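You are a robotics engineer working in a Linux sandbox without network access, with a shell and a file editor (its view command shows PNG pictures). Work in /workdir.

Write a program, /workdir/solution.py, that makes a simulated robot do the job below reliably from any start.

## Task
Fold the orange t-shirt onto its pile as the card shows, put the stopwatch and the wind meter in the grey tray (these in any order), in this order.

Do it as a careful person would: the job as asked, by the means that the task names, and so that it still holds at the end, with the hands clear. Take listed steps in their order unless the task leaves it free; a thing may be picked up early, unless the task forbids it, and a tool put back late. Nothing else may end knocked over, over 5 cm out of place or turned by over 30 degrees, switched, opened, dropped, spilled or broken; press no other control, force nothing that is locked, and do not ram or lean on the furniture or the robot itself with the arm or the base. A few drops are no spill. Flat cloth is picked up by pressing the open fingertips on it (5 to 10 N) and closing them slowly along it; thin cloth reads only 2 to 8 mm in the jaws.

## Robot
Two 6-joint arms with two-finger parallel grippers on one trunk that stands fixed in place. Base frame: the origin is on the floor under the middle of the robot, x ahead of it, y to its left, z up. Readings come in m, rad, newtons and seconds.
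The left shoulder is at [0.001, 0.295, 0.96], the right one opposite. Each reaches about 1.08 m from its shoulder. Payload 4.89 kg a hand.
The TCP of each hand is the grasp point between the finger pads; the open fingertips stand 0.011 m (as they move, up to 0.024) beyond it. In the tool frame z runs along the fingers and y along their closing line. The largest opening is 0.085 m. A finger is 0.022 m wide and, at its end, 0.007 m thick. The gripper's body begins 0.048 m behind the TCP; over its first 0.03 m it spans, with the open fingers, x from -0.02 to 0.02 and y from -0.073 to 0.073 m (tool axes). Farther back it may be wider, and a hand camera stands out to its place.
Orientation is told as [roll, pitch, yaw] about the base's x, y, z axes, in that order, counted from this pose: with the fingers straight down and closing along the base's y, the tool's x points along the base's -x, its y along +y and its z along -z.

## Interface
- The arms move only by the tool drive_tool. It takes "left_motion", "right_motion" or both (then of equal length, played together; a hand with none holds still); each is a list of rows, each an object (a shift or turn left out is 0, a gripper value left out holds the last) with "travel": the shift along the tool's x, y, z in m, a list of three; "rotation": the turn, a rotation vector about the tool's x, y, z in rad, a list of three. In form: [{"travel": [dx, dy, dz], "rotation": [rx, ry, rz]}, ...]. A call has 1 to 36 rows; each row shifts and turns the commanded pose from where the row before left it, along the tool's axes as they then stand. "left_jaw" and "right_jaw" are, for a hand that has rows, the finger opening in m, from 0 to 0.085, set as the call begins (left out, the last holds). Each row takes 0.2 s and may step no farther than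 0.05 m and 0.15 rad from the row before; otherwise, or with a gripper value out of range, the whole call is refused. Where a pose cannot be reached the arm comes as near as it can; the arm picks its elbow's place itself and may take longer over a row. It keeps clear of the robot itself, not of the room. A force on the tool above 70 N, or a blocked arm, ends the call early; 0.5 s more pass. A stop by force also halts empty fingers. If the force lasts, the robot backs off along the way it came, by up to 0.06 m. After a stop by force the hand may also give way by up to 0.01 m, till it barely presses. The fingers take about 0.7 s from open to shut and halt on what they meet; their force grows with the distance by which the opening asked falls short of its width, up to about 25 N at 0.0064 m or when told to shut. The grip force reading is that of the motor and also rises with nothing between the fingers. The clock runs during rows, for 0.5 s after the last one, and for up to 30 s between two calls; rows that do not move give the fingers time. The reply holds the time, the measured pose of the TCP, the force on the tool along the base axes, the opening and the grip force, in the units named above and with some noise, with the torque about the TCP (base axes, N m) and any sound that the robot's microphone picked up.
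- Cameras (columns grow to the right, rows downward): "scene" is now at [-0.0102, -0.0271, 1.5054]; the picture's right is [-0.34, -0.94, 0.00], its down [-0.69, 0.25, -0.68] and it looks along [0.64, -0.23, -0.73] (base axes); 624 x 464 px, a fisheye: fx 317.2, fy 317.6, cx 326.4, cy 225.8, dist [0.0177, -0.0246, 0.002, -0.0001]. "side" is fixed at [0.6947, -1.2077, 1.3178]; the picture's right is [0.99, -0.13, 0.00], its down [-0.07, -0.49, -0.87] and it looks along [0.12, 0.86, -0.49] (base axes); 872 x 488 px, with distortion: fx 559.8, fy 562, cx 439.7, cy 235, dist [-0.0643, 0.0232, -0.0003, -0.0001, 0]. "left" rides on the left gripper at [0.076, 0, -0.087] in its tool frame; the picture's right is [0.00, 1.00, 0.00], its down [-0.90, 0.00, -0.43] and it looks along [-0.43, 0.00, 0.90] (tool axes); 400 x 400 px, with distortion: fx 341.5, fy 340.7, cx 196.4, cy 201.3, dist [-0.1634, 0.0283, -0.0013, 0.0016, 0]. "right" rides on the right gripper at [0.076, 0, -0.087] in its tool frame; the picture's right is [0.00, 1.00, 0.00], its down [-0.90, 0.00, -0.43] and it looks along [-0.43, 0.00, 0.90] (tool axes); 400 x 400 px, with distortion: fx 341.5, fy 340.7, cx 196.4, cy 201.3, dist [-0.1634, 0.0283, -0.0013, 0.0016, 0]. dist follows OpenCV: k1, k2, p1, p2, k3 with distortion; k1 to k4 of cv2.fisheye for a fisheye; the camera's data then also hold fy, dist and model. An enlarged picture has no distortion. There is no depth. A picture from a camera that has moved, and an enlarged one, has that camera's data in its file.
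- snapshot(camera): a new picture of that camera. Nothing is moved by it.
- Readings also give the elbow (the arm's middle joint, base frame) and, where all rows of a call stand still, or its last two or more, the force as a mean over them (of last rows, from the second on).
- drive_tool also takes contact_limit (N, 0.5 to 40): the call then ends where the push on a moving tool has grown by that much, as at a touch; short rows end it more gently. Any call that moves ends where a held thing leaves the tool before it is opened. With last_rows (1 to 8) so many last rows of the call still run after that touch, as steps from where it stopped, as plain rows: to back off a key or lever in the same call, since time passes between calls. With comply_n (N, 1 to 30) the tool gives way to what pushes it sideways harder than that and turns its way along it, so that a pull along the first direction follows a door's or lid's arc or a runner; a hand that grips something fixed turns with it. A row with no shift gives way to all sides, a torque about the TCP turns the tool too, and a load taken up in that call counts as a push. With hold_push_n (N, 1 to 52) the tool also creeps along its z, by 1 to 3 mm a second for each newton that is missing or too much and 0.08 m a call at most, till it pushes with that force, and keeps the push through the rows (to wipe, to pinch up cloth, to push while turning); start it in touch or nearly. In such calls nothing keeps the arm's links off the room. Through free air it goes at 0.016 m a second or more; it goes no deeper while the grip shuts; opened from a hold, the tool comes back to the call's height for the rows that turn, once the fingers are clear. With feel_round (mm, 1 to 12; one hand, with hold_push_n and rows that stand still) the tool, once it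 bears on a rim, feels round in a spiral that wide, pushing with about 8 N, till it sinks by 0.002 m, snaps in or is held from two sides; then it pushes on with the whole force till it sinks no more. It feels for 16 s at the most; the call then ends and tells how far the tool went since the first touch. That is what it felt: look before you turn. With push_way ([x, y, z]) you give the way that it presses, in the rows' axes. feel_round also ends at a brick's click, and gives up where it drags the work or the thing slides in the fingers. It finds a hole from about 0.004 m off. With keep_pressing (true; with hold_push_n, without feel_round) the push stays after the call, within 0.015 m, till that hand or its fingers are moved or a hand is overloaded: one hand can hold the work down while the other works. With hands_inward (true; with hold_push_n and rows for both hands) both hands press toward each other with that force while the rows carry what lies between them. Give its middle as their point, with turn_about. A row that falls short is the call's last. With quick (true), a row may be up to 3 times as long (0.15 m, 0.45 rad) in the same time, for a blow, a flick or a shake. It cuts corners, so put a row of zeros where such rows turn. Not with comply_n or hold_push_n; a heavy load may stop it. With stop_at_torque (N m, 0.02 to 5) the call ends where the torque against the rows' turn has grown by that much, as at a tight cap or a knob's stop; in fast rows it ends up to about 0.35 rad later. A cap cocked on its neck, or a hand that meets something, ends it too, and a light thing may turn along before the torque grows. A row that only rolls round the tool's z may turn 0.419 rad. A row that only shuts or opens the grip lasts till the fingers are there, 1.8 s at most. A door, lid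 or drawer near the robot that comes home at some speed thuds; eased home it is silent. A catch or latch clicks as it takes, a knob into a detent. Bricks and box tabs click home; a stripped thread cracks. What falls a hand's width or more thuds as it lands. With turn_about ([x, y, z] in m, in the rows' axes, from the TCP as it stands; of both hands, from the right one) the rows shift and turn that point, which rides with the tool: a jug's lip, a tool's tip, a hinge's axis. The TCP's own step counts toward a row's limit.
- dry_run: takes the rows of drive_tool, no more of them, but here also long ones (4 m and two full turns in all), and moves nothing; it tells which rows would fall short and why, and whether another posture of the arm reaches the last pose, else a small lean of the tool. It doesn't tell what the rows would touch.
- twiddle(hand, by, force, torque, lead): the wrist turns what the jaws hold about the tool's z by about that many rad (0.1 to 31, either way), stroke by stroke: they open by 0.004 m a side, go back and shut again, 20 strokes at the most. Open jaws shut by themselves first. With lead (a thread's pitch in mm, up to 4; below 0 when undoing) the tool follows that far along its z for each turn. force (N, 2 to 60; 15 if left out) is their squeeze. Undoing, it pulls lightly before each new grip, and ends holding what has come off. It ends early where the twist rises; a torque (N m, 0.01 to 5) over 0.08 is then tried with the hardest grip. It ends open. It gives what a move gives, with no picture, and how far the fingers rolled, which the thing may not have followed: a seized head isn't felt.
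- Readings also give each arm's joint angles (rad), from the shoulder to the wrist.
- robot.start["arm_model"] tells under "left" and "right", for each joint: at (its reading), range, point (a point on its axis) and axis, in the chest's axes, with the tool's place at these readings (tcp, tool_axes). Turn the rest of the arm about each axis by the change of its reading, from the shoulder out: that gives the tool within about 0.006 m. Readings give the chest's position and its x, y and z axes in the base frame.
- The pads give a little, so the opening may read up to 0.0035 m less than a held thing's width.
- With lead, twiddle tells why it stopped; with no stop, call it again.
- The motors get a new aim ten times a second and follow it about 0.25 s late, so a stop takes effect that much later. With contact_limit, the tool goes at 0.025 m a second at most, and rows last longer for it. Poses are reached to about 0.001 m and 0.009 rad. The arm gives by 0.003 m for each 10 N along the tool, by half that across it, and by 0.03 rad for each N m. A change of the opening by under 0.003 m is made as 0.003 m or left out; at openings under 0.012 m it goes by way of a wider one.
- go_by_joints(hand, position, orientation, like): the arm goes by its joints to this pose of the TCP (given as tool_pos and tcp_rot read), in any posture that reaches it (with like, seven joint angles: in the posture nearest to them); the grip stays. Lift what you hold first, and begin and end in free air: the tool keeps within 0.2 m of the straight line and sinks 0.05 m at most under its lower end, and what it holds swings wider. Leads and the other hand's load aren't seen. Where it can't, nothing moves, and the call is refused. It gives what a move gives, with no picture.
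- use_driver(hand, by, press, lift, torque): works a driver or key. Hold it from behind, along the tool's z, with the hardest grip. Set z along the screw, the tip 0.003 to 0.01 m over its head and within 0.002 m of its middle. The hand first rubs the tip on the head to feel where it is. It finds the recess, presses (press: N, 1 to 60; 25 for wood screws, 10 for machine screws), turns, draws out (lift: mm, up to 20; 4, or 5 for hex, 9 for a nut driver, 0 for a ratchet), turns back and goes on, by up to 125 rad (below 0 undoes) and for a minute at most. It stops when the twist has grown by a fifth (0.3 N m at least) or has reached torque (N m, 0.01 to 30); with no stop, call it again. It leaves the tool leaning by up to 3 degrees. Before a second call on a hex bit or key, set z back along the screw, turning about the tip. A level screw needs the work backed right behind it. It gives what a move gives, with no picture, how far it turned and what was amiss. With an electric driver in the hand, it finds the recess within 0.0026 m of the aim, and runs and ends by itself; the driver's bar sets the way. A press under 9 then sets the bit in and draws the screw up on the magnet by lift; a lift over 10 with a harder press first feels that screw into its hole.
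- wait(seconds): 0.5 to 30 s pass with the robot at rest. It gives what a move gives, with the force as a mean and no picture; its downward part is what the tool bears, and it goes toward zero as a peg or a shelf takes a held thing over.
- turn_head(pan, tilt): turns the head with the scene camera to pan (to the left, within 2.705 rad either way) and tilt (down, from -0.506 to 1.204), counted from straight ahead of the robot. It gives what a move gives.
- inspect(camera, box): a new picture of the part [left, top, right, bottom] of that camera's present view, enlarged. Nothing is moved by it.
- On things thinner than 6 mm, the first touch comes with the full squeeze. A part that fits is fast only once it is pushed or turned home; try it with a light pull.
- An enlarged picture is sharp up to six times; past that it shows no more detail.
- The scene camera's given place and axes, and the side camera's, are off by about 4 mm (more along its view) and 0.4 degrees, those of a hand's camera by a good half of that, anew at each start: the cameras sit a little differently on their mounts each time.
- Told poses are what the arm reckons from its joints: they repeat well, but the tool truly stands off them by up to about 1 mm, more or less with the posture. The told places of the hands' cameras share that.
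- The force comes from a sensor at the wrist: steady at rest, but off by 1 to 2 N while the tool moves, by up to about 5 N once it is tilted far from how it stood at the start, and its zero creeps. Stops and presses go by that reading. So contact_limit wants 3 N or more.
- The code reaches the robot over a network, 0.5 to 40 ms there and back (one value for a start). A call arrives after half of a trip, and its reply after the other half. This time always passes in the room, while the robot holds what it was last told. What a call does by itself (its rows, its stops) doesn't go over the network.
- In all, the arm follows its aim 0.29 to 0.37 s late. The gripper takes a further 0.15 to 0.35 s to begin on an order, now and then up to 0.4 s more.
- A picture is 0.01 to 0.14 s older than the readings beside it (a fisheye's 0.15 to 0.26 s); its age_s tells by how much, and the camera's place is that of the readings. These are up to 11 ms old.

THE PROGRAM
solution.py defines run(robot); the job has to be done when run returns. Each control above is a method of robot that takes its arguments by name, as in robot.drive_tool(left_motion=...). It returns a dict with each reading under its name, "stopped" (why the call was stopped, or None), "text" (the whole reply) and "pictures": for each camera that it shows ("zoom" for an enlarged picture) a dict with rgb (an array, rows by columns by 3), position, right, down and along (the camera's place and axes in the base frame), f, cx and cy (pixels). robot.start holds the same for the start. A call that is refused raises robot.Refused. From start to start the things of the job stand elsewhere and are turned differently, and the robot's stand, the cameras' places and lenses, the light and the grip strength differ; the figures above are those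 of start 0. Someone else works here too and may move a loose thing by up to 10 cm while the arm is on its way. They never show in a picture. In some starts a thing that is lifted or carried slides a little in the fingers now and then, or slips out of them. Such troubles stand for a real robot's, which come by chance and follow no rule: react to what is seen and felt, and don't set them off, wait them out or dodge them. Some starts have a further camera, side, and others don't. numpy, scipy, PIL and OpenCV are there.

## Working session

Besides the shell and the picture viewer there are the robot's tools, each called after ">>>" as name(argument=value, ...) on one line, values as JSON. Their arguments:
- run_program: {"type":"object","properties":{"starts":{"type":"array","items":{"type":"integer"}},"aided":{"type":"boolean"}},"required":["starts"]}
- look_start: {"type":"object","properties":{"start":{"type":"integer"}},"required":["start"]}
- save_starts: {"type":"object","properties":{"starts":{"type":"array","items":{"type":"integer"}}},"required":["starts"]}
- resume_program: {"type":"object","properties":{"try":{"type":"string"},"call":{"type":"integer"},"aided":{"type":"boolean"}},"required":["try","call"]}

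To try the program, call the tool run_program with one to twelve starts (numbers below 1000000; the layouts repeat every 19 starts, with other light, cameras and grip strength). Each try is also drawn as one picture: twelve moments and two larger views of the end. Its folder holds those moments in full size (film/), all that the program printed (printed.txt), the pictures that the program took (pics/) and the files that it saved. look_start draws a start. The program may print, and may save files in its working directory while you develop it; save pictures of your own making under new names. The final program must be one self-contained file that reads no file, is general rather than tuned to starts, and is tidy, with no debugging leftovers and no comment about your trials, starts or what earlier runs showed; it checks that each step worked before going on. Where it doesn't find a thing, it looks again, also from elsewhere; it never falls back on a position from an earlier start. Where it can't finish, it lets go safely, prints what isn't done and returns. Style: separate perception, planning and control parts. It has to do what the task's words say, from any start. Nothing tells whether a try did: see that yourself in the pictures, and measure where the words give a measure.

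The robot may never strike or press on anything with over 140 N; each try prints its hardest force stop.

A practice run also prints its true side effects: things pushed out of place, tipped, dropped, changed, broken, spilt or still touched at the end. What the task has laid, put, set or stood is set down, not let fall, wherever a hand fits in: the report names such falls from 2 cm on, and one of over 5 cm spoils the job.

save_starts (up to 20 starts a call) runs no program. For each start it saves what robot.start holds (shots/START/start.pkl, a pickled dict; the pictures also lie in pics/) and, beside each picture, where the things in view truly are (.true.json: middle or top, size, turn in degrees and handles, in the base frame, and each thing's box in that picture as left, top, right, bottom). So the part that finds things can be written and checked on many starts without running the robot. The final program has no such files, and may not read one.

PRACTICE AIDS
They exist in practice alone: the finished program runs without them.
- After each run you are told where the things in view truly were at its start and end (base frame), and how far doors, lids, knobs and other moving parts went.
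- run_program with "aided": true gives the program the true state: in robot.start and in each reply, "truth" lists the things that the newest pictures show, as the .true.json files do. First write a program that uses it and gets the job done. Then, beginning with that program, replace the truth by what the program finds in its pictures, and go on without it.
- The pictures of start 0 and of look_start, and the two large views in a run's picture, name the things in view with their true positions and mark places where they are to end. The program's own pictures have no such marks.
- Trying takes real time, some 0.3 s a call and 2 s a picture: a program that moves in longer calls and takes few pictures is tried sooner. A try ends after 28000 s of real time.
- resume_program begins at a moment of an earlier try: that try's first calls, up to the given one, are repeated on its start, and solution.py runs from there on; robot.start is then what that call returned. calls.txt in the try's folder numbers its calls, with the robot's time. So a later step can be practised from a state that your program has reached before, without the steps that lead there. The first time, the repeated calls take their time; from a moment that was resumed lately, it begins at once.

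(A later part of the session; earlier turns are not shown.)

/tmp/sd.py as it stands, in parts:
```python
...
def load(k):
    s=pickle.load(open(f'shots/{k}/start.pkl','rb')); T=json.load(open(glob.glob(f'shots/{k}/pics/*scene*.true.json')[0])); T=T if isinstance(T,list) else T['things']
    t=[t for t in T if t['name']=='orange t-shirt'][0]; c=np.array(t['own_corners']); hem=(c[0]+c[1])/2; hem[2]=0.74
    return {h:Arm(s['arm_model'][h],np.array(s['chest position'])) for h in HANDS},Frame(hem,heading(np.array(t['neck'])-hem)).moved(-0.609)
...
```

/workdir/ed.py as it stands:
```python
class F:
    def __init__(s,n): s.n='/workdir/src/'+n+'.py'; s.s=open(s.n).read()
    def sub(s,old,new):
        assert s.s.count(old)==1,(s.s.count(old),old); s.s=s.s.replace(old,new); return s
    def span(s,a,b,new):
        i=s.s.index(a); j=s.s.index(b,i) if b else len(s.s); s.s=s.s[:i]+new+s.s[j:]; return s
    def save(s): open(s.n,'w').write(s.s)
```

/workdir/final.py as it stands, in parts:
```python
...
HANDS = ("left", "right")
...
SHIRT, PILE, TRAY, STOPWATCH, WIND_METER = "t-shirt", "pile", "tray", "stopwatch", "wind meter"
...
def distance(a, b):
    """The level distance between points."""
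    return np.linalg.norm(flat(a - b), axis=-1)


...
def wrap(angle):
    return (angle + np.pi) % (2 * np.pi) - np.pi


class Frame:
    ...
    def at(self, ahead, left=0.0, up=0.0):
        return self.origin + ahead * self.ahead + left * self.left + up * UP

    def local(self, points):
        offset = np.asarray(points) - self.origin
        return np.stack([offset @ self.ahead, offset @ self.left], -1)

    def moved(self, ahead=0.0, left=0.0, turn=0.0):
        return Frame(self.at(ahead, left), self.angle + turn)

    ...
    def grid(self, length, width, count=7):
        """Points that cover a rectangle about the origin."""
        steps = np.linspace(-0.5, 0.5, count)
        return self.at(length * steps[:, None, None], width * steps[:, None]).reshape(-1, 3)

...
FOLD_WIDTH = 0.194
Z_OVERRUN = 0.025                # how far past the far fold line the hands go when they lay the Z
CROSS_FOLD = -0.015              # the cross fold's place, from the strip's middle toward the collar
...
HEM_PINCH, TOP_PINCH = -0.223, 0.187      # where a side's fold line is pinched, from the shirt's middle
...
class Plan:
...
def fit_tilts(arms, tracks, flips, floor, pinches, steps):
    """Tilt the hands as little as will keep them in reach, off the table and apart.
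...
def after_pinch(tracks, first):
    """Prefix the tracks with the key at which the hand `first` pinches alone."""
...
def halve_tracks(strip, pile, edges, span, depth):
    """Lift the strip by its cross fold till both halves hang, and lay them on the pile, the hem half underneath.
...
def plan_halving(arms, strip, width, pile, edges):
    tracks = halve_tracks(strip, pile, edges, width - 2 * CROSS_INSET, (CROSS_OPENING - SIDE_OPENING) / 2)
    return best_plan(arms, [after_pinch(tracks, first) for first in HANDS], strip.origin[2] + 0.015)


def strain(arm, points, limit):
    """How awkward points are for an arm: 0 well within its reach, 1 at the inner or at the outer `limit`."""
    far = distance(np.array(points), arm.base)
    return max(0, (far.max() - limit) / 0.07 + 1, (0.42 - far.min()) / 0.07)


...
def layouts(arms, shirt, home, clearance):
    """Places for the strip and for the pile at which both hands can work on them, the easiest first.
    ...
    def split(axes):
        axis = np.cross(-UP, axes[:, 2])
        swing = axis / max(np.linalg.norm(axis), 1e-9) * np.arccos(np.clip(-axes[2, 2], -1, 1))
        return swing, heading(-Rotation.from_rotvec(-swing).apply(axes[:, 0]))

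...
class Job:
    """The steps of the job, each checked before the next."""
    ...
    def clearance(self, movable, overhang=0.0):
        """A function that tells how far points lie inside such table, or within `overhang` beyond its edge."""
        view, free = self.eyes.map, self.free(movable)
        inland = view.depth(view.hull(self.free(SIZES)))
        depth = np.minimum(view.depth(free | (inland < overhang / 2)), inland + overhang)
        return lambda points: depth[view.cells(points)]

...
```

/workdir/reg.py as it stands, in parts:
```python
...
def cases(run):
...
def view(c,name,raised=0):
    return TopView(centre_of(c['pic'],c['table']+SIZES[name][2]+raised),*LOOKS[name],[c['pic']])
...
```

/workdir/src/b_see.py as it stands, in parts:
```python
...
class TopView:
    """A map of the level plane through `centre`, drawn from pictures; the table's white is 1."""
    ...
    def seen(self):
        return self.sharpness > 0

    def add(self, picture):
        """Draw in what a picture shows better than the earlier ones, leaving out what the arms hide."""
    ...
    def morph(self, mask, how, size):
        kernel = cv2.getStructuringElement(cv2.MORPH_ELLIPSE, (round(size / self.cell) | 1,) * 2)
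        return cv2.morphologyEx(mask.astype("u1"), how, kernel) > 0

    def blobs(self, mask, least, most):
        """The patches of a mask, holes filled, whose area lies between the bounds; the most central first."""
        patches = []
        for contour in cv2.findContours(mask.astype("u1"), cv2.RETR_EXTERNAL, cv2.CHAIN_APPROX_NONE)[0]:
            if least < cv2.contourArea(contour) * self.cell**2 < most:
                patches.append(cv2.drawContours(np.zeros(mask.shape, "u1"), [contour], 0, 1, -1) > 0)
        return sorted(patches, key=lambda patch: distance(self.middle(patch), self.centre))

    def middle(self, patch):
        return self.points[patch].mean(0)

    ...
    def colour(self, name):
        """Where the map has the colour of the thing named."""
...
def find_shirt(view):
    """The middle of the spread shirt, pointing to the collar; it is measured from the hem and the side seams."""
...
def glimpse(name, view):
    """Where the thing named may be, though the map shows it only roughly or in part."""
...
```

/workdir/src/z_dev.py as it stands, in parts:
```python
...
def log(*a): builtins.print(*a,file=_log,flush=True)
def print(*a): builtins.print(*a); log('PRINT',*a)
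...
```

```bash
cd /workdir && cat > /tmp/r2.py <<'EOF'
import os,sys; os.chdir('/workdir'); exec(open('reg.py').read())
rows=[]
for run in sorted(glob.glob('runs/023_*')):
    pics,C=cases(run)
    sw=[c for c in C if c['line'].startswith('FOUND stopwatch [') and 'err [151' not in c['line']]
    pl=[c for c in C if c['line'].startswith('FOUND pile [')]
    def stats(v,m):
        r,g,b=v.rgb[m].T; h=(g-b)/np.maximum(r-b,1e-3); s=(g-b)/g
        return 'n %5d hue %s sat %s'%(m.sum(),np.percentile(h,[2,20,50,98]).round(2),np.percentile(s,[2,20,50,98]).round(2)) if m.any() else ''
    o=[]
    if sw:
        v=view(sw[0],STOPWATCH); o.append('SW '+stats(v,v.colour(STOPWATCH)&(distance(v.points,v.centre)<0.05)))
    v=view(pl[0],STOPWATCH); o.append('PILE '+stats(v,v.colour(STOPWATCH)&(distance(v.points,v.centre)<0.1)))
    M=TopView([0.55,0,0.755],1.35,0.005,pics[:3]); m=M.colour(STOPWATCH)
    for p in M.blobs(M.morph(m,cv2.MORPH_CLOSE,0.024),0.0005,0.01): o.append('  map %s a %.4f '%(M.middle(p)[:2].round(2),p.sum()*25e-6)+stats(M,p&m))
    print(run,*o,sep='\n   ')
EOF
python3 /tmp/r2.py
```

```text
runs/023_start0
   SW n  1785 hue [0.74 0.84 0.86 0.89] sat [0.3  0.55 0.69 0.74]
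   PILE 
     map [ 0.81 -0.45] a 0.0032 n   118 hue [0.62 0.73 0.87 0.94] sat [0.27 0.34 0.48 0.77]
     map [1.05 0.85] a 0.0024 n    63 hue [0.62 0.65 0.67 0.72] sat [0.27 0.28 0.29 0.31]
runs/023_start1
   SW n  1895 hue [0.74 0.84 0.86 0.92] sat [0.3  0.59 0.69 0.78]
   PILE n   126 hue [0.47 0.48 0.49 0.53] sat [0.27 0.27 0.28 0.32]
     map [ 0.83 -0.53] a 0.0031 n   110 hue [0.71 0.76 0.97 1.09] sat [0.27 0.33 0.46 0.74]
runs/023_start11
   SW n  1794 hue [0.78 0.83 0.84 0.88] sat [0.3  0.55 0.69 0.72]
   PILE 
     map [0.97 0.23] a 0.0028 n    99 hue [0.72 0.77 0.82 0.89] sat [0.27 0.31 0.42 0.67]
     map [ 0.89 -0.71] a 0.0047 n   154 hue [0.57 0.57 0.58 0.6 ] sat [0.27 0.28 0.28 0.29]
     map [ 1.84 -0.21] a 0.0020 n    79 hue [0.76 0.77 0.78 0.81] sat [0.28 0.33 0.39 0.97]
     map [ 1.82 -0.37] a 0.0085 n   332 hue [0.76 0.78 0.79 0.82] sat [0.29 0.36 0.46 0.76]
runs/023_start13
   SW n  1778 hue [0.8  0.87 0.89 0.94] sat [0.31 0.57 0.68 0.72]
   PILE n    10 hue [0.47 0.47 0.47 0.49] sat [0.27 0.27 0.28 0.28]
     map [0.88 0.28] a 0.0032 n   121 hue [0.64 0.76 0.86 0.94] sat [0.27 0.32 0.41 0.79]
     map [ 0.75 -0.48] a 0.0012 n    38 hue [0.62 0.63 0.64 0.66] sat [0.27 0.27 0.27 0.28]
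     map [ 0.83 -0.5 ] a 0.0009 n    30 hue [0.61 0.62 0.62 0.65] sat [0.27 0.27 0.28 0.29]
     map [ 0.74 -0.62] a 0.0014 n    38 hue [0.62 0.63 0.64 0.65] sat [0.27 0.27 0.27 0.28]
     map [ 1.86 -0.25] a 0.0026 n   105 hue [0.69 0.7  0.71 0.74] sat [0.31 0.37 0.43 0.67]
     map [ 1.85 -0.4 ] a 0.0066 n   262 hue [0.67 0.72 0.74 0.75] sat [0.32 0.4  0.5  0.58]
runs/023_start17
   SW n  1769 hue [0.74 0.84 0.86 0.93] sat [0.31 0.54 0.69 0.78]
   PILE n   120 hue [0.47 0.48 0.49 0.52] sat [0.27 0.27 0.28 0.32]
     map [ 0.84 -0.61] a 0.0033 n   118 hue [0.74 0.81 0.96 1.06] sat [0.27 0.34 0.44 0.75]
     map [ 0.25 -0.98] a 0.0032 n   104 hue [0.59 0.6  0.61 0.62] sat [0.27 0.28 0.28 0.29]
     map [1.78 0.65] a 0.0020 n    54 hue [0.62 0.63 0.65 0.66] sat [0.29 0.33 0.4  0.54]
     map [1.8  1.11] a 0.0080 n   320 hue [0.73 0.76 0.79 0.82] sat [0.29 0.48 0.69 0.96]
runs/023_start2
   SW n  1842 hue [0.72 0.82 0.85 0.9 ] sat [0.31 0.59 0.74 0.8 ]
   PILE n    41 hue [0.47 0.48 0.49 0.53] sat [0.27 0.27 0.28 0.31]
     map [ 0.73 -0.58] a 0.0034 n   122 hue [0.68 0.76 0.95 1.01] sat [0.26 0.32 0.41 0.79]
     map [1.06 0.85] a 0.0032 n   101 hue [0.62 0.66 0.68 0.73] sat [0.27 0.28 0.29 0.4 ]
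     map [1.78 0.77] a 0.0011 n    41 hue [0.57 0.61 0.61 0.63] sat [0.28 0.33 0.4  0.5 ]
     map [1.66 1.15] a 0.0009 n    31 hue [0.65 0.69 0.72 0.76] sat [0.35 0.47 0.72 0.83]
     map [1.75 1.24] a 0.0096 n   335 hue [0.53 0.69 0.75 0.79] sat [0.31 0.42 0.73 0.98]
runs/023_start3
   SW n  1798 hue [0.76 0.83 0.86 0.9 ] sat [0.31 0.58 0.69 0.79]
   PILE 
     map [ 0.84 -0.5 ] a 0.0031 n   112 hue [0.68 0.76 0.88 0.96] sat [0.27 0.33 0.44 0.72]
     map [1.77 0.76] a 0.0015 n    42 hue [0.6  0.61 0.61 0.62] sat [0.3  0.33 0.37 0.49]
     map [1.5  1.19] a 0.0020 n    45 hue [0.55 0.56 0.57 0.58] sat [0.36 0.38 0.4  0.42]
     map [1.73 1.22] a 0.0119 n   437 hue [0.53 0.73 0.78 0.81] sat [0.32 0.48 0.79 0.97]
runs/023_start4
   SW n  1756 hue [0.74 0.83 0.85 0.9 ] sat [0.31 0.58 0.71 0.8 ]
   PILE n    17 hue [0.46 0.47 0.47 0.49] sat [0.27 0.27 0.28 0.28]
     map [ 0.75 -0.51] a 0.0033 n   123 hue [0.73 0.78 0.92 1.  ] sat [0.27 0.33 0.42 0.8 ]
     map [1.73 0.68] a 0.0020 n    73 hue [0.63 0.65 0.67 0.69] sat [0.28 0.34 0.45 0.58]
runs/023_start5
   PILE n    80 hue [0.47 0.48 0.49 0.53] sat [0.27 0.27 0.28 0.31]
     map [ 0.79 -0.47] a 0.0033 n   121 hue [0.69 0.78 0.9  0.97] sat [0.27 0.33 0.46 0.77]
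     map [1.76 0.77] a 0.0009 n    38 hue [0.64 0.64 0.65 0.67] sat [0.28 0.31 0.39 0.54]
runs/023_start6
   SW n  1799 hue [0.76 0.83 0.85 0.88] sat [0.31 0.55 0.7  0.79]
   PILE n   423 hue [0.48 0.5  0.52 0.6 ] sat [0.27 0.28 0.3  0.35]
     map [ 0.82 -0.59] a 0.0028 n    98 hue [0.71 0.77 0.88 1.02] sat [0.27 0.34 0.43 0.7 ]
     map [1.77 0.64] a 0.0016 n    56 hue [0.59 0.62 0.63 0.65] sat [0.28 0.32 0.4  0.52]
     map [1.5  1.14] a 0.0032 n   110 hue [0.55 0.58 0.59 0.61] sat [0.37 0.4  0.42 0.48]
     map [1.81 1.1 ] a 0.0075 n   298 hue [0.77 0.82 0.84 0.88] sat [0.29 0.46 0.69 1.  ]
runs/023_start7
   SW n  1808 hue [0.71 0.84 0.85 0.9 ] sat [0.32 0.6  0.73 0.8 ]
   PILE n    14 hue [0.46 0.47 0.48 0.5 ] sat [0.27 0.27 0.28 0.29]
     map [ 0.78 -0.53] a 0.0031 n   109 hue [0.66 0.74 0.96 1.06] sat [0.27 0.33 0.43 0.75]
     map [1.07 0.8 ] a 0.0029 n   112 hue [0.64 0.68 0.7  0.78] sat [0.28 0.29 0.3  0.35]
     map [1.8  0.72] a 0.0021 n    48 hue [0.59 0.6  0.61 0.64] sat [0.29 0.32 0.36 0.47]
     map [1.76 1.2 ] a 0.0115 n   437 hue [0.54 0.72 0.76 0.81] sat [0.32 0.63 0.8  1.  ]
runs/023_start8
   SW n  1820 hue [0.79 0.85 0.85 0.9 ] sat [0.31 0.58 0.71 0.73]
   PILE 
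     map [0.79 0.27] a 0.0032 n   115 hue [0.7  0.77 0.91 1.  ] sat [0.27 0.33 0.46 0.83]
     map [ 1.83 -0.21] a 0.0019 n    77 hue [0.73 0.75 0.76 0.78] sat [0.29 0.34 0.4  0.82]
     map [ 1.8  -0.36] a 0.0079 n   317 hue [0.72 0.76 0.77 0.79] sat [0.31 0.39 0.49 0.6 ]
```

```bash
cd /workdir && cat > /tmp/e.py <<'EOF'
from ed import F
f=F('b_see')
f.sub('''(green - blue > 0.22 * green + 0.04) & (green > 0.76 * red) & (green < 1.15 * red)''','''(green - blue > 0.27 * green + 0.04) & (green - blue > 0.68 * (red - blue)) & (green < 1.15 * red)''')
f.sub('''score > 0.11 - 12 * view.cell''','''score > 0.17 - 24 * view.cell''')
f.save()
EOF
PYTHONPATH=. python3 /tmp/e.py; ls shots | tr '\n' ' '; cat > lay.py <<'EOF'
import os,sys,pickle,time,re,ast
exec(''.join(open('src/%s.py'%n).read() for n in('a_geom','b_see','c_plan','d_ctrl','e_job')))
def setup(run,jit=0,seed=0):
    n=int(run.split('start')[1])%19; st=pickle.load(open('shots/%d/start.pkl'%n,'rb'))
    class R: start=st
    J=Job(R); pics=pickle.load(open(run+'/pics.pkl','rb')); L=open(run+'/log.txt').read().split('TABLE')[0]
    k=sum(l.startswith('travel<picture_of') for l in L.splitlines())
    J.eyes.map=TopView([0.55,0,0.755],1.35,0.005,pics[:3+k]); J.hands.table=0.74
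    hp=pics[3]; S=None
    g=glimpse(SHIRT,TopView([0.55,0,0.755],1.35,0.005,pics[:3]))
    for p in pics[3:6]:
        S=S or find_shirt(TopView([*g[:2],0.753],0.4,0.002,[p]))
    U=S.moved(-0.854); rng=np.random.default_rng(seed)
    for l in L.splitlines():
        m=re.match(r'FOUND ([a-z -]+) (\[.*?\])',l)
        if m:
            u,v,a=ast.literal_eval(m[2]); f=U.moved(u+jit*rng.normal(),v+jit*rng.normal(),np.radians(a)+jit*3*rng.normal()); f.origin[2]=0.74; J.at[m[1]]=f
    return J,U
def fu(U,F): return [*U.local(F.origin).round(3).tolist(),round(np.degrees(wrap(F.angle-U.angle)))]
if __name__=='__main__':
    J,U=setup(sys.argv[1]); seen=set(); n=0
    for i,L in enumerate(layouts(J.arms,J.at[SHIRT],J.at[PILE],J.clearance(J.at))):
        k=(L.edges,fu(U,L.pile)[2])
        if k not in seen: seen.add(k); print(i,fu(U,L.strip),L.side,L.hem_hand,fu(U,L.pile),L.edges)
    print(i)
EOF
python3 lay.py runs/023_start13; python3 lay.py runs/023_start8
```

```text
0 1 10 11 12 13 14 15 16 17 18 2 3 4 5 6 7 8 9 0 [0.782, -0.173, -45] 1 right [0.724, 0.259, -76] ('right', 'left')
2 [0.782, -0.208, -45] 1 right [0.739, 0.229, -61] ('right', 'left')
146 [0.782, -0.173, -45] 1 right [0.709, 0.229, -91] ('right', 'left')
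160 [0.782, -0.243, -45] -1 right [0.738, 0.169, -46] ('right', 'left')
700 [0.797, -0.177, 45] 1 right [0.708, 0.169, 89] ('left', 'right')
813 [0.797, -0.212, 45] -1 right [0.707, 0.109, 74] ('left', 'right')
873 [0.782, -0.243, -45] -1 right [0.723, 0.169, -31] ('right', 'left')
915 [0.797, -0.247, 45] -1 right [0.706, 0.05, 59] ('left', 'right')
991 [0.797, -0.247, 45] -1 right [0.705, 0.02, 44] ('left', 'right')
1722
0 [0.792, -0.208, 60] -1 right [0.71, 0.225, 90] ('left', 'right')
3 [0.792, -0.208, 60] -1 right [0.695, 0.195, 75] ('left', 'right')
83
```

```bash
cd /workdir && cat > /tmp/l2.py <<'EOF'
import os; os.chdir('/workdir'); __name__='x'; exec(open('lay.py').read())
for run in ('runs/023_start13','runs/023_start8'):
    J,U=setup(run); cl=J.clearance(J.at); arms=J.arms; shirt=J.at[SHIRT]
    print(run,{h:U.local(arms[h].base).round(3) for h in HANDS})
    print('edge clearance',[(u,round(float(cl(U.at(u,-0.35))),3),round(float(cl(U.at(u,0.0))),3),round(float(cl(U.at(u,0.25))),3)) for u in (0.57,0.59,0.61,0.63)])
    print('right edge',[(v,round(float(cl(U.at(0.7,v))),3)) for v in (-0.45,-0.5,-0.55,-0.6)])
    for turn in (45,52,60,68,75):
      for ahead in np.arange(0,0.13,0.015):
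        row=[]
        for left in np.arange(-0.525,-0.3,0.035):
            strip=shirt.moved(ahead-0.245,left,np.radians(turn)).moved(0.245)
            c=cl(strip.grid(0.49,0.194)).min()
            st=[strain(arms[h],[strip.at(CROSS_FOLD,y)],1.01) for h,y in zip(('left','right'),(-0.05,0.05))]
            s2=[]
            for side in (1,-1):
                across = side * np.array([[FOLD_WIDTH / 2], [-FOLD_WIDTH / 2 - Z_OVERRUN]])
                s2.append(max(strain(arms[h], strip.at(place, across), 1.085) for h, place in (('right', HEM_PINCH), ('left', TOP_PINCH))))
            if c>-0.03 and max(st)<1.3: row.append('%s c%.3f x%.2f z%.1f,%.1f'%(fu(U,strip),c,max(st),*s2))
        if row: print(*row,sep=' | ')
EOF
python3 /tmp/l2.py
```

```text
runs/023_start13 {'left': array([0.335, 0.429]), 'right': array([-0.257, -0.167])}
edge clearance [(0.57, -0.005, -0.021, -0.018), (0.59, -0.011, 0.005, 0.005), (0.61, 0.014, 0.025, 0.021), (0.63, 0.035, 0.042, 0.042)]
right edge [(-0.45, 0.109), (-0.5, 0.096), (-0.55, 0.047), (-0.6, -0.005)]
[0.782, -0.282, 45] c-0.028 x0.82 z0.2,0.0 | [0.782, -0.247, 45] c-0.028 x0.78 z0.1,0.0 | [0.782, -0.212, 45] c-0.025 x0.76 z0.0,0.0 | [0.782, -0.177, 45] c-0.025 x0.76 z0.0,0.0 | [0.782, -0.142, 45] c-0.025 x0.78 z0.0,0.0
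[0.797, -0.352, 45] c-0.018 x1.15 z0.8,0.5 | [0.797, -0.317, 45] c-0.018 x1.08 z0.6,0.3 | [0.797, -0.282, 45] c-0.014 x1.03 z0.4,0.1 | [0.797, -0.247, 45] c-0.014 x0.99 z0.3,0.0 | [0.797, -0.212, 45] c-0.014 x0.98 z0.1,0.0 | [0.797, -0.177, 45] c-0.018 x0.97 z0.0,0.0 | [0.797, -0.142, 45] c-0.018 x0.99 z0.0,0.0
[0.812, -0.317, 45] c-0.005 x1.30 z0.8,0.5 | [0.812, -0.282, 45] c-0.005 x1.24 z0.6,0.3 | [0.812, -0.247, 45] c-0.007 x1.21 z0.5,0.2 | [0.812, -0.212, 45] c-0.007 x1.19 z0.3,0.0 | [0.812, -0.177, 45] c-0.011 x1.19 z0.2,0.0 | [0.812, -0.142, 45] c-0.011 x1.20 z0.1,0.0
[0.76, -0.122, 52] c-0.028 x0.43 z0.0,0.0
[0.775, -0.332, 52] c-0.025 x0.77 z0.8,0.5 | [0.775, -0.297, 52] c-0.025 x0.70 z0.7,0.3 | [0.775, -0.262, 52] c-0.021 x0.66 z0.5,0.1 | [0.775, -0.227, 52] c-0.021 x0.63 z0.3,0.0 | [0.775, -0.192, 52] c-0.018 x0.61 z0.2,0.0 | [0.775, -0.157, 52] c-0.014 x0.62 z0.1,0.0 | [0.775, -0.122, 52] c-0.014 x0.64 z0.0,0.0
[0.79, -0.332, 52] c-0.011 x0.98 z1.0,0.7 | [0.79, -0.297, 52] c-0.011 x0.92 z0.9,0.5 | [0.79, -0.262, 52] c-0.007 x0.87 z0.7,0.4 | [0.79, -0.227, 52] c-0.011 x0.84 z0.5,0.2 | [0.79, -0.192, 52] c-0.011 x0.83 z0.4,0.1 | [0.79, -0.157, 52] c-0.010 x0.83 z0.3,0.0 | [0.79, -0.122, 52] c-0.007 x0.86 z0.2,0.0
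[0.805, -0.332, 52] c-0.005 x1.19 z1.2,0.9 | [0.805, -0.297, 52] c-0.011 x1.13 z1.1,0.7 | [0.805, -0.262, 52] c-0.011 x1.08 z0.9,0.6 | [0.805, -0.227, 52] c-0.014 x1.05 z0.7,0.4 | [0.805, -0.192, 52] c-0.014 x1.04 z0.6,0.3 | [0.805, -0.157, 52] c-0.018 x1.05 z0.5,0.2 | [0.805, -0.122, 52] c-0.014 x1.07 z0.4,0.1
[0.82, -0.262, 52] c-0.005 x1.30 z1.1,0.8 | [0.82, -0.227, 52] c-0.007 x1.27 z0.9,0.6 | [0.82, -0.192, 52] c-0.007 x1.26 z0.8,0.5 | [0.82, -0.157, 52] c-0.005 x1.26 z0.7,0.4 | [0.82, -0.122, 52] c0.005 x1.29 z0.6,0.3
[0.746, -0.208, 60] c-0.028 x0.18 z0.4,0.0 | [0.746, -0.173, 60] c-0.028 x0.18 z0.2,0.0 | [0.746, -0.138, 60] c-0.025 x0.19 z0.1,0.0 | [0.746, -0.103, 60] c-0.025 x0.22 z0.0,0.0
[0.762, -0.313, 60] c-0.018 x0.52 z1.1,0.7 | [0.762, -0.278, 60] c-0.018 x0.46 z0.9,0.5 | [0.762, -0.243, 60] c-0.018 x0.42 z0.7,0.4 | [0.762, -0.208, 60] c-0.016 x0.40 z0.6,0.2 | [0.762, -0.173, 60] c-0.018 x0.39 z0.4,0.1 | [0.762, -0.138, 60] c-0.018 x0.41 z0.3,0.0 | [0.762, -0.103, 60] c-0.011 x0.44 z0.2,0.0
[0.776, -0.313, 60] c-0.005 x0.74 z1.3,0.9 | [0.776, -0.278, 60] c-0.005 x0.68 z1.1,0.7 | [0.776, -0.243, 60] c-0.005 x0.64 z0.9,0.6 | [0.776, -0.208, 60] c-0.005 x0.61 z0.8,0.4 | [0.776, -0.173, 60] c-0.005 x0.61 z0.6,0.3 | [0.776, -0.138, 60] c-0.007 x0.62 z0.5,0.2 | [0.776, -0.103, 60] c-0.007 x0.65 z0.4,0.1
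[0.792, -0.313, 60] c0.011 x0.95 z1.5,1.1 | [0.792, -0.278, 60] c-0.007 x0.89 z1.3,0.9 | [0.792, -0.243, 60] c-0.007 x0.85 z1.1,0.8 | [0.792, -0.208, 60] c-0.014 x0.83 z1.0,0.6 | [0.792, -0.173, 60] c-0.018 x0.82 z0.8,0.5 | [0.792, -0.138, 60] c-0.014 x0.83 z0.7,0.4 | [0.791, -0.103, 60] c-0.011 x0.86 z0.6,0.3
[0.806, -0.313, 60] c0.020 x1.16 z1.7,1.3 | [0.807, -0.278, 60] c0.010 x1.10 z1.5,1.1 | [0.807, -0.243, 60] c0.010 x1.06 z1.3,1.0 | [0.806, -0.208, 60] c0.005 x1.04 z1.2,0.8 | [0.806, -0.173, 60] c0.007 x1.04 z1.1,0.7 | [0.807, -0.138, 60] c0.010 x1.05 z0.9,0.6 | [0.806, -0.103, 60] c0.011 x1.08 z0.8,0.5
[0.822, -0.243, 60] c0.025 x1.28 z1.5,1.2 | [0.822, -0.208, 60] c0.021 x1.26 z1.4,1.0 | [0.822, -0.173, 60] c0.021 x1.25 z1.3,0.9 | [0.822, -0.138, 60] c0.022 x1.26 z1.2,0.8 | [0.821, -0.103, 60] c0.025 x1.29 z1.1,0.7
[0.716, -0.123, 68] c-0.028 x0.00 z0.1,0.0 | [0.716, -0.088, 68] c-0.028 x0.00 z0.0,0.0
[0.731, -0.298, 68] c-0.025 x0.06 z1.0,0.7 | [0.731, -0.263, 68] c-0.021 x0.00 z0.9,0.5 | [0.731, -0.228, 68] c-0.021 x0.00 z0.7,0.3 | [0.731, -0.193, 68] c-0.018 x0.00 z0.6,0.2 | [0.731, -0.158, 68] c-0.018 x0.00 z0.4,0.1 | [0.731, -0.123, 68] c-0.014 x0.00 z0.3,0.0 | [0.731, -0.088, 68] c-0.018 x0.00 z0.2,0.0
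[0.746, -0.298, 68] c-0.011 x0.27 z1.2,0.9 | [0.746, -0.263, 68] c-0.007 x0.21 z1.1,0.7 | [0.746, -0.228, 68] c-0.007 x0.17 z0.9,0.6 | [0.746, -0.193, 68] c-0.005 x0.15 z0.8,0.4 | [0.746, -0.158, 68] c-0.007 x0.15 z0.6,0.3 | [0.746, -0.123, 68] c-0.007 x0.17 z0.5,0.2 | [0.746, -0.088, 68] c-0.005 x0.20 z0.5,0.1
[0.761, -0.298, 68] c0.005 x0.48 z1.4,1.1 | [0.761, -0.263, 68] c-0.011 x0.43 z1.3,0.9 | [0.761, -0.228, 68] c-0.011 x0.39 z1.1,0.8 | [0.761, -0.193, 68] c-0.014 x0.37 z1.0,0.6 | [0.761, -0.158, 68] c-0.014 x0.37 z0.9,0.5 | [0.761, -0.123, 68] c-0.016 x0.38 z0.8,0.4 | [0.761, -0.088, 68] c-0.018 x0.42 z0.7,0.3
[0.776, -0.298, 68] c0.018 x0.70 z1.6,1.3 | [0.776, -0.263, 68] c0.005 x0.64 z1.5,1.1 | [0.776, -0.228, 68] c-0.005 x0.60 z1.3,1.0 | [0.776, -0.193, 68] c-0.007 x0.58 z1.2,0.8 | [0.776, -0.158, 68] c-0.007 x0.58 z1.1,0.7 | [0.776, -0.123, 68] c-0.007 x0.60 z1.0,0.6 | [0.776, -0.088, 68] c0.005 x0.63 z0.9,0.5
[0.791, -0.298, 68] c0.032 x0.91 z1.8,1.5 | [0.791, -0.263, 68] c0.016 x0.85 z1.7,1.3 | [0.791, -0.228, 68] c0.014 x0.82 z1.5,1.2 | [0.791, -0.193, 68] c0.011 x0.80 z1.4,1.0 | [0.791, -0.158, 68] c0.014 x0.80 z1.3,0.9 | [0.791, -0.123, 68] c0.014 x0.81 z1.2,0.8 | [0.791, -0.088, 68] c0.018 x0.84 z1.1,0.7
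[0.806, -0.298, 68] c0.045 x1.12 z2.0,1.7 | [0.806, -0.263, 68] c0.029 x1.07 z1.9,1.5 | [0.806, -0.228, 68] c0.032 x1.03 z1.7,1.4 | [0.806, -0.193, 68] c0.028 x1.01 z1.6,1.2 | [0.806, -0.158, 68] c0.028 x1.01 z1.5,1.1 | [0.806, -0.123, 68] c0.028 x1.03 z1.4,1.0 | [0.806, -0.088, 68] c0.032 x1.06 z1.3,0.9
[0.821, -0.263, 68] c0.047 x1.28 z2.1,1.7 | [0.821, -0.228, 68] c0.046 x1.24 z1.9,1.6 | [0.821, -0.193, 68] c0.042 x1.23 z1.8,1.5 | [0.821, -0.158, 68] c0.042 x1.22 z1.7,1.3 | [0.821, -0.123, 68] c0.042 x1.24 z1.6,1.2 | [0.821, -0.088, 68] c0.046 x1.27 z1.5,1.2
[0.702, -0.288, 75] c-0.028 x0.00 z1.0,0.6 | [0.702, -0.253, 75] c-0.025 x0.00 z0.8,0.5 | [0.702, -0.218, 75] c-0.025 x0.00 z0.7,0.3 | [0.702, -0.183, 75] c-0.021 x0.00 z0.5,0.2 | [0.702, -0.148, 75] c-0.021 x0.00 z0.4,0.1 | [0.702, -0.113, 75] c-0.021 x0.00 z0.3,0.0 | [0.702, -0.078, 75] c-0.021 x0.00 z0.2,0.0
[0.717, -0.288, 75] c-0.014 x0.00 z1.2,0.8 | [0.717, -0.253, 75] c-0.016 x0.00 z1.0,0.7 | [0.717, -0.218, 75] c-0.018 x0.00 z0.9,0.5 | [0.717, -0.183, 75] c-0.018 x0.00 z0.7,0.4 | [0.717, -0.148, 75] c-0.014 x0.00 z0.6,0.3 | [0.717, -0.113, 75] c-0.014 x0.00 z0.5,0.2 | [0.717, -0.078, 75] c-0.016 x0.00 z0.4,0.1
[0.732, -0.288, 75] c-0.005 x0.07 z1.4,1.0 | [0.732, -0.253, 75] c-0.005 x0.02 z1.2,0.9 | [0.732, -0.218, 75] c-0.007 x0.00 z1.1,0.7 | [0.732, -0.183, 75] c-0.010 x0.00 z1.0,0.6 | [0.732, -0.148, 75] c-0.011 x0.00 z0.8,0.5 | [0.732, -0.113, 75] c-0.011 x0.00 z0.7,0.4 | [0.732, -0.078, 75] c-0.014 x0.01 z0.7,0.3
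[0.747, -0.288, 75] c0.014 x0.28 z1.6,1.2 | [0.747, -0.253, 75] c0.005 x0.23 z1.4,1.1 | [0.747, -0.218, 75] c-0.007 x0.19 z1.3,0.9 | [0.747, -0.183, 75] c-0.007 x0.17 z1.2,0.8 | [0.747, -0.148, 75] c-0.011 x0.17 z1.1,0.7 | [0.747, -0.113, 75] c-0.007 x0.19 z1.0,0.6 | [0.747, -0.078, 75] c-0.005 x0.23 z0.9,0.5
[0.762, -0.288, 75] c0.028 x0.50 z1.8,1.4 | [0.762, -0.253, 75] c0.016 x0.44 z1.6,1.3 | [0.762, -0.218, 75] c0.011 x0.41 z1.5,1.1 | [0.762, -0.183, 75] c0.014 x0.39 z1.4,1.0 | [0.762, -0.148, 75] c0.011 x0.39 z1.3,0.9 | [0.762, -0.113, 75] c0.011 x0.41 z1.2,0.8 | [0.762, -0.078, 75] c0.014 x0.44 z1.1,0.7
[0.777, -0.288, 75] c0.042 x0.71 z2.0,1.6 | [0.777, -0.253, 75] c0.033 x0.66 z1.8,1.5 | [0.777, -0.218, 75] c0.028 x0.62 z1.7,1.3 | [0.777, -0.183, 75] c0.027 x0.60 z1.6,1.2 | [0.777, -0.148, 75] c0.025 x0.60 z1.5,1.1 | [0.777, -0.113, 75] c0.025 x0.62 z1.4,1.0 | [0.777, -0.078, 75] c0.028 x0.66 z1.3,0.9
[0.792, -0.288, 75] c0.054 x0.92 z2.2,1.8 | [0.792, -0.253, 75] c0.047 x0.87 z2.0,1.7 | [0.792, -0.218, 75] c0.042 x0.83 z1.9,1.6 | [0.792, -0.183, 75] c0.040 x0.82 z1.8,1.4 | [0.792, -0.148, 75] c0.039 x0.82 z1.7,1.3 | [0.792, -0.113, 75] c0.039 x0.83 z1.6,1.2 | [0.792, -0.078, 75] c0.042 x0.87 z1.5,1.2
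runs/023_start8 {'left': array([0.336, 0.38 ]), 'right': array([-0.257, -0.215])}
edge clearance [(0.57, -0.021, -0.014, -0.011), (0.59, -0.005, 0.005, 0.005), (0.61, 0.018, 0.021, 0.021), (0.63, 0.039, 0.042, 0.042)]
right edge [(-0.45, 0.109), (-0.5, 0.096), (-0.55, 0.047), (-0.6, -0.005)]
[0.812, -0.352, 45] c-0.021 x1.28 z0.8,0.4 | [0.812, -0.317, 45] c-0.021 x1.24 z0.6,0.3 | [0.812, -0.282, 45] c-0.021 x1.21 z0.4,0.1 | [0.812, -0.247, 45] c-0.021 x1.20 z0.3,0.0 | [0.812, -0.212, 45] c-0.021 x1.20 z0.2,0.0 | [0.812, -0.177, 45] c-0.018 x1.22 z0.1,0.0 | [0.812, -0.142, 45] c-0.014 x1.26 z0.0,0.0
[0.79, -0.262, 52] c-0.028 x0.84 z0.5,0.2 | [0.79, -0.227, 52] c-0.028 x0.84 z0.4,0.0 | [0.79, -0.192, 52] c-0.028 x0.85 z0.2,0.0 | [0.79, -0.157, 52] c-0.028 x0.88 z0.1,0.0 | [0.79, -0.122, 52] c-0.025 x0.93 z0.0,0.0
[0.805, -0.332, 52] c-0.011 x1.12 z1.0,0.7 | [0.805, -0.297, 52] c-0.014 x1.08 z0.8,0.5 | [0.805, -0.262, 52] c-0.014 x1.06 z0.7,0.4 | [0.805, -0.227, 52] c-0.014 x1.05 z0.6,0.2 | [0.805, -0.192, 52] c-0.014 x1.06 z0.4,0.1 | [0.805, -0.157, 52] c-0.014 x1.09 z0.3,0.0 | [0.805, -0.122, 52] c-0.011 x1.14 z0.3,0.0
[0.82, -0.297, 52] c0.005 x1.29 z1.0,0.7 | [0.82, -0.262, 52] c0.005 x1.27 z0.9,0.6 | [0.82, -0.227, 52] c0.005 x1.27 z0.8,0.4 | [0.82, -0.192, 52] c-0.005 x1.28 z0.7,0.3
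[0.776, -0.313, 60] c-0.021 x0.67 z1.0,0.7 | [0.776, -0.278, 60] c-0.021 x0.63 z0.9,0.5 | [0.776, -0.243, 60] c-0.021 x0.62 z0.7,0.4 | [0.776, -0.208, 60] c-0.021 x0.62 z0.6,0.3 | [0.776, -0.173, 60] c-0.021 x0.64 z0.5,0.2 | [0.776, -0.138, 60] c-0.021 x0.67 z0.4,0.1 | [0.776, -0.103, 60] c-0.018 x0.73 z0.3,0.0
[0.792, -0.313, 60] c-0.007 x0.88 z1.2,0.9 | [0.792, -0.278, 60] c-0.007 x0.85 z1.1,0.7 | [0.792, -0.243, 60] c-0.007 x0.83 z0.9,0.6 | [0.792, -0.208, 60] c-0.007 x0.83 z0.8,0.5 | [0.792, -0.173, 60] c-0.007 x0.85 z0.7,0.4 | [0.792, -0.138, 60] c-0.007 x0.89 z0.6,0.3 | [0.791, -0.103, 60] c-0.005 x0.94 z0.5,0.2
[0.806, -0.313, 60] c0.007 x1.10 z1.4,1.1 | [0.806, -0.278, 60] c0.007 x1.06 z1.3,0.9 | [0.806, -0.243, 60] c0.007 x1.05 z1.1,0.8 | [0.806, -0.208, 60] c0.007 x1.05 z1.0,0.7 | [0.806, -0.173, 60] c0.011 x1.06 z0.9,0.6 | [0.806, -0.138, 60] c0.011 x1.10 z0.8,0.5 | [0.806, -0.103, 60] c0.011 x1.15 z0.8,0.4
[0.821, -0.278, 60] c0.021 x1.28 z1.5,1.1 | [0.821, -0.243, 60] c0.025 x1.26 z1.3,1.0 | [0.822, -0.208, 60] c0.025 x1.26 z1.2,0.9 | [0.821, -0.173, 60] c0.025 x1.28 z1.1,0.8
[0.746, -0.298, 68] c-0.029 x0.21 z1.0,0.7 | [0.746, -0.263, 68] c-0.028 x0.17 z0.9,0.5 | [0.746, -0.228, 68] c-0.028 x0.16 z0.7,0.4 | [0.746, -0.193, 68] c-0.028 x0.17 z0.6,0.3 | [0.746, -0.158, 68] c-0.028 x0.19 z0.5,0.2 | [0.746, -0.123, 68] c-0.028 x0.23 z0.4,0.1 | [0.746, -0.088, 68] c-0.028 x0.29 z0.4,0.0
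[0.761, -0.298, 68] c-0.016 x0.42 z1.2,0.9 | [0.761, -0.263, 68] c-0.014 x0.39 z1.1,0.7 | [0.761, -0.228, 68] c-0.014 x0.37 z0.9,0.6 | [0.761, -0.193, 68] c-0.014 x0.38 z0.8,0.5 | [0.761, -0.158, 68] c-0.014 x0.40 z0.7,0.4 | [0.761, -0.123, 68] c-0.014 x0.44 z0.6,0.3 | [0.761, -0.088, 68] c-0.014 x0.50 z0.6,0.2
[0.776, -0.298, 68] c0.005 x0.63 z1.4,1.1 | [0.776, -0.263, 68] c0.005 x0.60 z1.3,0.9 | [0.776, -0.228, 68] c-0.005 x0.59 z1.1,0.8 | [0.776, -0.193, 68] c-0.005 x0.59 z1.0,0.7 | [0.776, -0.158, 68] c-0.005 x0.62 z0.9,0.6 | [0.776, -0.123, 68] c-0.005 x0.66 z0.9,0.5 | [0.776, -0.088, 68] c0.005 x0.71 z0.8,0.4
[0.791, -0.298, 68] c0.018 x0.85 z1.6,1.3 | [0.791, -0.263, 68] c0.018 x0.82 z1.5,1.1 | [0.791, -0.228, 68] c0.018 x0.80 z1.4,1.0 | [0.791, -0.193, 68] c0.018 x0.81 z1.2,0.9 | [0.791, -0.158, 68] c0.021 x0.83 z1.1,0.8 | [0.791, -0.123, 68] c0.018 x0.87 z1.1,0.7 | [0.791, -0.088, 68] c0.018 x0.93 z1.0,0.7
[0.806, -0.298, 68] c0.032 x1.06 z1.8,1.5 | [0.806, -0.263, 68] c0.032 x1.03 z1.7,1.3 | [0.806, -0.228, 68] c0.035 x1.02 z1.6,1.2 | [0.806, -0.193, 68] c0.035 x1.02 z1.5,1.1 | [0.806, -0.158, 68] c0.035 x1.04 z1.4,1.0 | [0.806, -0.123, 68] c0.035 x1.08 z1.3,0.9 | [0.806, -0.088, 68] c0.035 x1.14 z1.2,0.9
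[0.821, -0.298, 68] c0.038 x1.27 z2.0,1.7 | [0.821, -0.263, 68] c0.049 x1.24 z1.9,1.5 | [0.821, -0.228, 68] c0.049 x1.23 z1.8,1.4 | [0.821, -0.193, 68] c0.049 x1.24 z1.7,1.3 | [0.821, -0.158, 68] c0.049 x1.26 z1.6,1.2 | [0.821, -0.123, 68] c0.049 x1.30 z1.5,1.1
[0.732, -0.288, 75] c-0.021 x0.01 z1.2,0.8 | [0.732, -0.253, 75] c-0.018 x0.00 z1.0,0.7 | [0.732, -0.218, 75] c-0.018 x0.00 z0.9,0.6 | [0.732, -0.183, 75] c-0.018 x0.00 z0.8,0.5 | [0.732, -0.148, 75] c-0.018 x0.00 z0.7,0.4 | [0.732, -0.113, 75] c-0.018 x0.04 z0.6,0.3 | [0.732, -0.078, 75] c-0.018 x0.10 z0.6,0.2
[0.747, -0.288, 75] c-0.007 x0.22 z1.4,1.0 | [0.747, -0.253, 75] c-0.005 x0.19 z1.2,0.9 | [0.747, -0.218, 75] c-0.005 x0.18 z1.1,0.8 | [0.747, -0.183, 75] c-0.005 x0.19 z1.0,0.7 | [0.747, -0.148, 75] c-0.005 x0.21 z0.9,0.6 | [0.747, -0.113, 75] c-0.005 x0.26 z0.9,0.5 | [0.747, -0.078, 75] c-0.005 x0.32 z0.8,0.4
[0.762, -0.288, 75] c0.014 x0.44 z1.6,1.2 | [0.762, -0.253, 75] c0.014 x0.41 z1.5,1.1 | [0.762, -0.218, 75] c0.011 x0.39 z1.3,1.0 | [0.762, -0.183, 75] c0.014 x0.40 z1.2,0.9 | [0.762, -0.148, 75] c0.014 x0.43 z1.1,0.8 | [0.762, -0.113, 75] c0.014 x0.47 z1.1,0.7 | [0.762, -0.078, 75] c0.014 x0.53 z1.0,0.7
[0.777, -0.288, 75] c0.028 x0.65 z1.8,1.4 | [0.777, -0.253, 75] c0.032 x0.62 z1.7,1.3 | [0.777, -0.218, 75] c0.032 x0.61 z1.5,1.2 | [0.777, -0.183, 75] c0.032 x0.62 z1.4,1.1 | [0.777, -0.148, 75] c0.032 x0.64 z1.4,1.0 | [0.777, -0.113, 75] c0.028 x0.68 z1.3,0.9 | [0.777, -0.078, 75] c0.028 x0.74 z1.2,0.9
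[0.792, -0.288, 75] c0.046 x0.86 z2.0,1.6 | [0.792, -0.253, 75] c0.046 x0.83 z1.9,1.5 | [0.792, -0.218, 75] c0.046 x0.82 z1.8,1.4 | [0.792, -0.183, 75] c0.046 x0.83 z1.7,1.3 | [0.792, -0.148, 75] c0.046 x0.85 z1.6,1.2 | [0.792, -0.113, 75] c0.046 x0.89 z1.5,1.1 | [0.792, -0.078, 75] c0.046 x0.95 z1.4,1.1
```

```bash
cd /workdir && cat > /tmp/l3.py <<'EOF'
import os,sys; os.chdir('/workdir'); __name__='x'; exec(open('lay.py').read())
J,U=setup(sys.argv[1]); arms=J.arms
def F(u,v,a): f=U.moved(u,v,np.radians(a)); f.origin[2]=0.74; return f
strip=F(0.776,-0.208,62)
for u,v,a in [(0.71,0.225,90),(0.68,0.195,90),(0.71,0.195,90),(0.68,0.225,90),(0.68,0.255,90),(0.71,0.255,90),(0.695,0.195,75),(0.68,0.165,90),(0.68,0.225,105)]:
    tracks=halve_tracks(strip,F(u,v,a),('left','right'),0.104,0.012); o=[]
    for first in HANDS:
        t,_=after_pinch(tracks,first)
        for fl in itertools.product((1,-1),repeat=2):
            p=fit_tilts(arms,t,dict(zip(t,fl)),0.755,2,30); o.append('%5.1f'%p.cost)
    p=plan_halving(arms,strip,0.194,F(u,v,a),('left','right'))
    print((u,v,a),*o,'| best %.1f'%p.cost,flush=True)
EOF
python3 /tmp/l3.py runs/023_start13 > /tmp/a0 & python3 /tmp/l3.py runs/023_start8 > /tmp/a1; wait; cat /tmp/a0 /tmp/a1
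```

```text
Still running in the background as job /tmp/bash_jobs.1000/4f410382974c (pid 10254).
```

```bash
cat /tmp/bash_jobs.1000/4f410382974c/stdout; cd /workdir; for s in 3 8 17 7; do echo $s $(ls runs/023_start$s/pics | grep -c side); grep -n "FOLD" runs/023_start$s/log.txt | tail -1;  grep -B3 "FOLD" runs/023_start$s/log.txt | tail -4 | cut -c1-60; done; grep -E " 2[34][0-9]\.| 25[0-9]\." runs/023_start3/calls.txt | tr '\n' ';'; ls exp
```

```text
(0.71, 0.225, 90)   8.2   0.7   8.8   7.5   8.1   0.6   8.8   8.6 | best 0.7
(0.68, 0.195, 90)   0.5   0.4  98.0  41.8   0.5   0.8   1.5   0.4 | best 0.4
(0.71, 0.195, 90)  13.0   0.5  78.3   0.5  13.0   0.5  76.1   0.6 | best 0.4
(0.68, 0.225, 90)   0.7   0.5 164.1  26.7   0.6   0.6  91.2 170.2 | best 0.5
(0.68, 0.255, 90)   0.8   0.7   0.9  69.2   0.6   0.7   9.6  28.5 | best 0.7
(0.71, 0.255, 90)   4.8   0.8   5.8   1.9   1.3   0.9   5.6   2.0 | best 0.8
(0.695, 0.195, 75)   1.2   1.0   0.9   0.7   1.1   1.0   1.0   0.5 | best 0.5
(0.68, 0.165, 90)   0.4   0.3   1.4   0.3   0.4   0.5   0.9   0.4 | best 0.3
(0.68, 0.225, 105) 212.4   0.3 228.8   0.7 212.1   0.3 320.1   2.1 | best 0.3
(0.71, 0.225, 90)   2.5   1.0 111.0  94.1   3.6   1.0 120.5  95.6 | best 1.0
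(0.68, 0.195, 90)   0.6   0.6   2.7   1.4   0.7   0.5   1.0   0.5 | best 0.6
(0.71, 0.195, 90)   6.2   0.7   8.3   1.3   6.0   0.7   6.7   1.4 | best 0.7
(0.68, 0.225, 90)   1.0   0.9 192.3   1.3   0.9   0.7 129.5 187.1 | best 0.7
(0.68, 0.255, 90) 181.7 126.3   4.6 181.7 184.8 126.8 290.1 291.0 | best 4.6
(0.71, 0.255, 90)   5.1   9.7  83.9  13.6   5.0  11.9 272.3  16.1 | best 13.6
(0.695, 0.195, 75)   1.4   1.6  89.8   3.1   1.2   1.7   1.2  60.7 | best 1.2
(0.68, 0.165, 90)   0.5   0.4 178.2 374.1   0.5   0.6   0.8   0.7 | best 0.4
(0.68, 0.225, 105) 925.1 113.0 363.7 282.9 511.3  45.5 385.7 308.5 | best 45.5
3 2
83:FOLD  [0.786, 0.413, -1] L 0.247 W 0.199 out 0.002 m_14
set_jaws<lay_cloth t=224.3 r=1022 |l [0.663, 0.232, 0.809] F
lay_cloth<fold_onto_pile t=226.2 r=1041 |r [0.61, 0.126, 0.8
travel<picture_of t=234.7 r=1054 |l [0.778, 0.139, 1.077] F[
FOLD  [0.786, 0.413, -1] L 0.247 W 0.199 out 0.002 m_14
8 2
122:FOLD  [0.673, 0.186, 94] L 0.249 W 0.210 out 0.008 m_23
lay_cloth<fold_onto_pile t=308.5 r=1197 |l [0.608, 0.45, 0.8
travel<picture_of t=317.4 r=1211 |l [0.478, 0.479, 1.032] F[
travel<picture_of t=320.5 r=1215 |l [0.446, 0.485, 1.077] F[
FOLD  [0.673, 0.186, 94] L 0.249 W 0.210 out 0.008 m_23
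17 2
85:FOLD  [0.842, 0.41, 0] L 0.249 W 0.199 out 0.011 m_14
set_jaws<lay_cloth t=228.9 r=1189 |l [0.722, 0.136, 0.809] F
lay_cloth<fold_onto_pile t=230.7 r=1209 |r [0.667, 0.031, 0.
travel<picture_of t=239.4 r=1223 |l [0.808, 0.052, 1.078] F[
FOLD  [0.842, 0.41, 0] L 0.249 W 0.199 out 0.011 m_14
7 2
81:FOLD  [0.825, 0.407, -2] L 0.248 W 0.208 out 0.007 m_14
set_jaws<lay_cloth t=221.7 r=1161 |l [0.708, 0.178, 0.807] F
lay_cloth<fold_onto_pile t=223.4 r=1179 |r [0.654, 0.067, 0.
travel<picture_of t=232.1 r=1193 |l [0.805, 0.083, 1.076] F[
FOLD  [0.825, 0.407, -2] L 0.248 W 0.208 out 0.007 m_14
73 234.7 s drive_tool;74 234.7 s snapshot;75 240.4 s drive_tool;76 244.9 s drive_tool;77 253.5 s drive_tool;78 255.0 s drive_tool;79 258.2 s drive_tool;80 258.3 s snapshot;e1.py
e10.py
e11.py
e11a.py
e12.py
e13.py
e14.py
e2.py
e3.py
e4.py
e5.py
e6.py
e7.py
e8.py
e9.py
```

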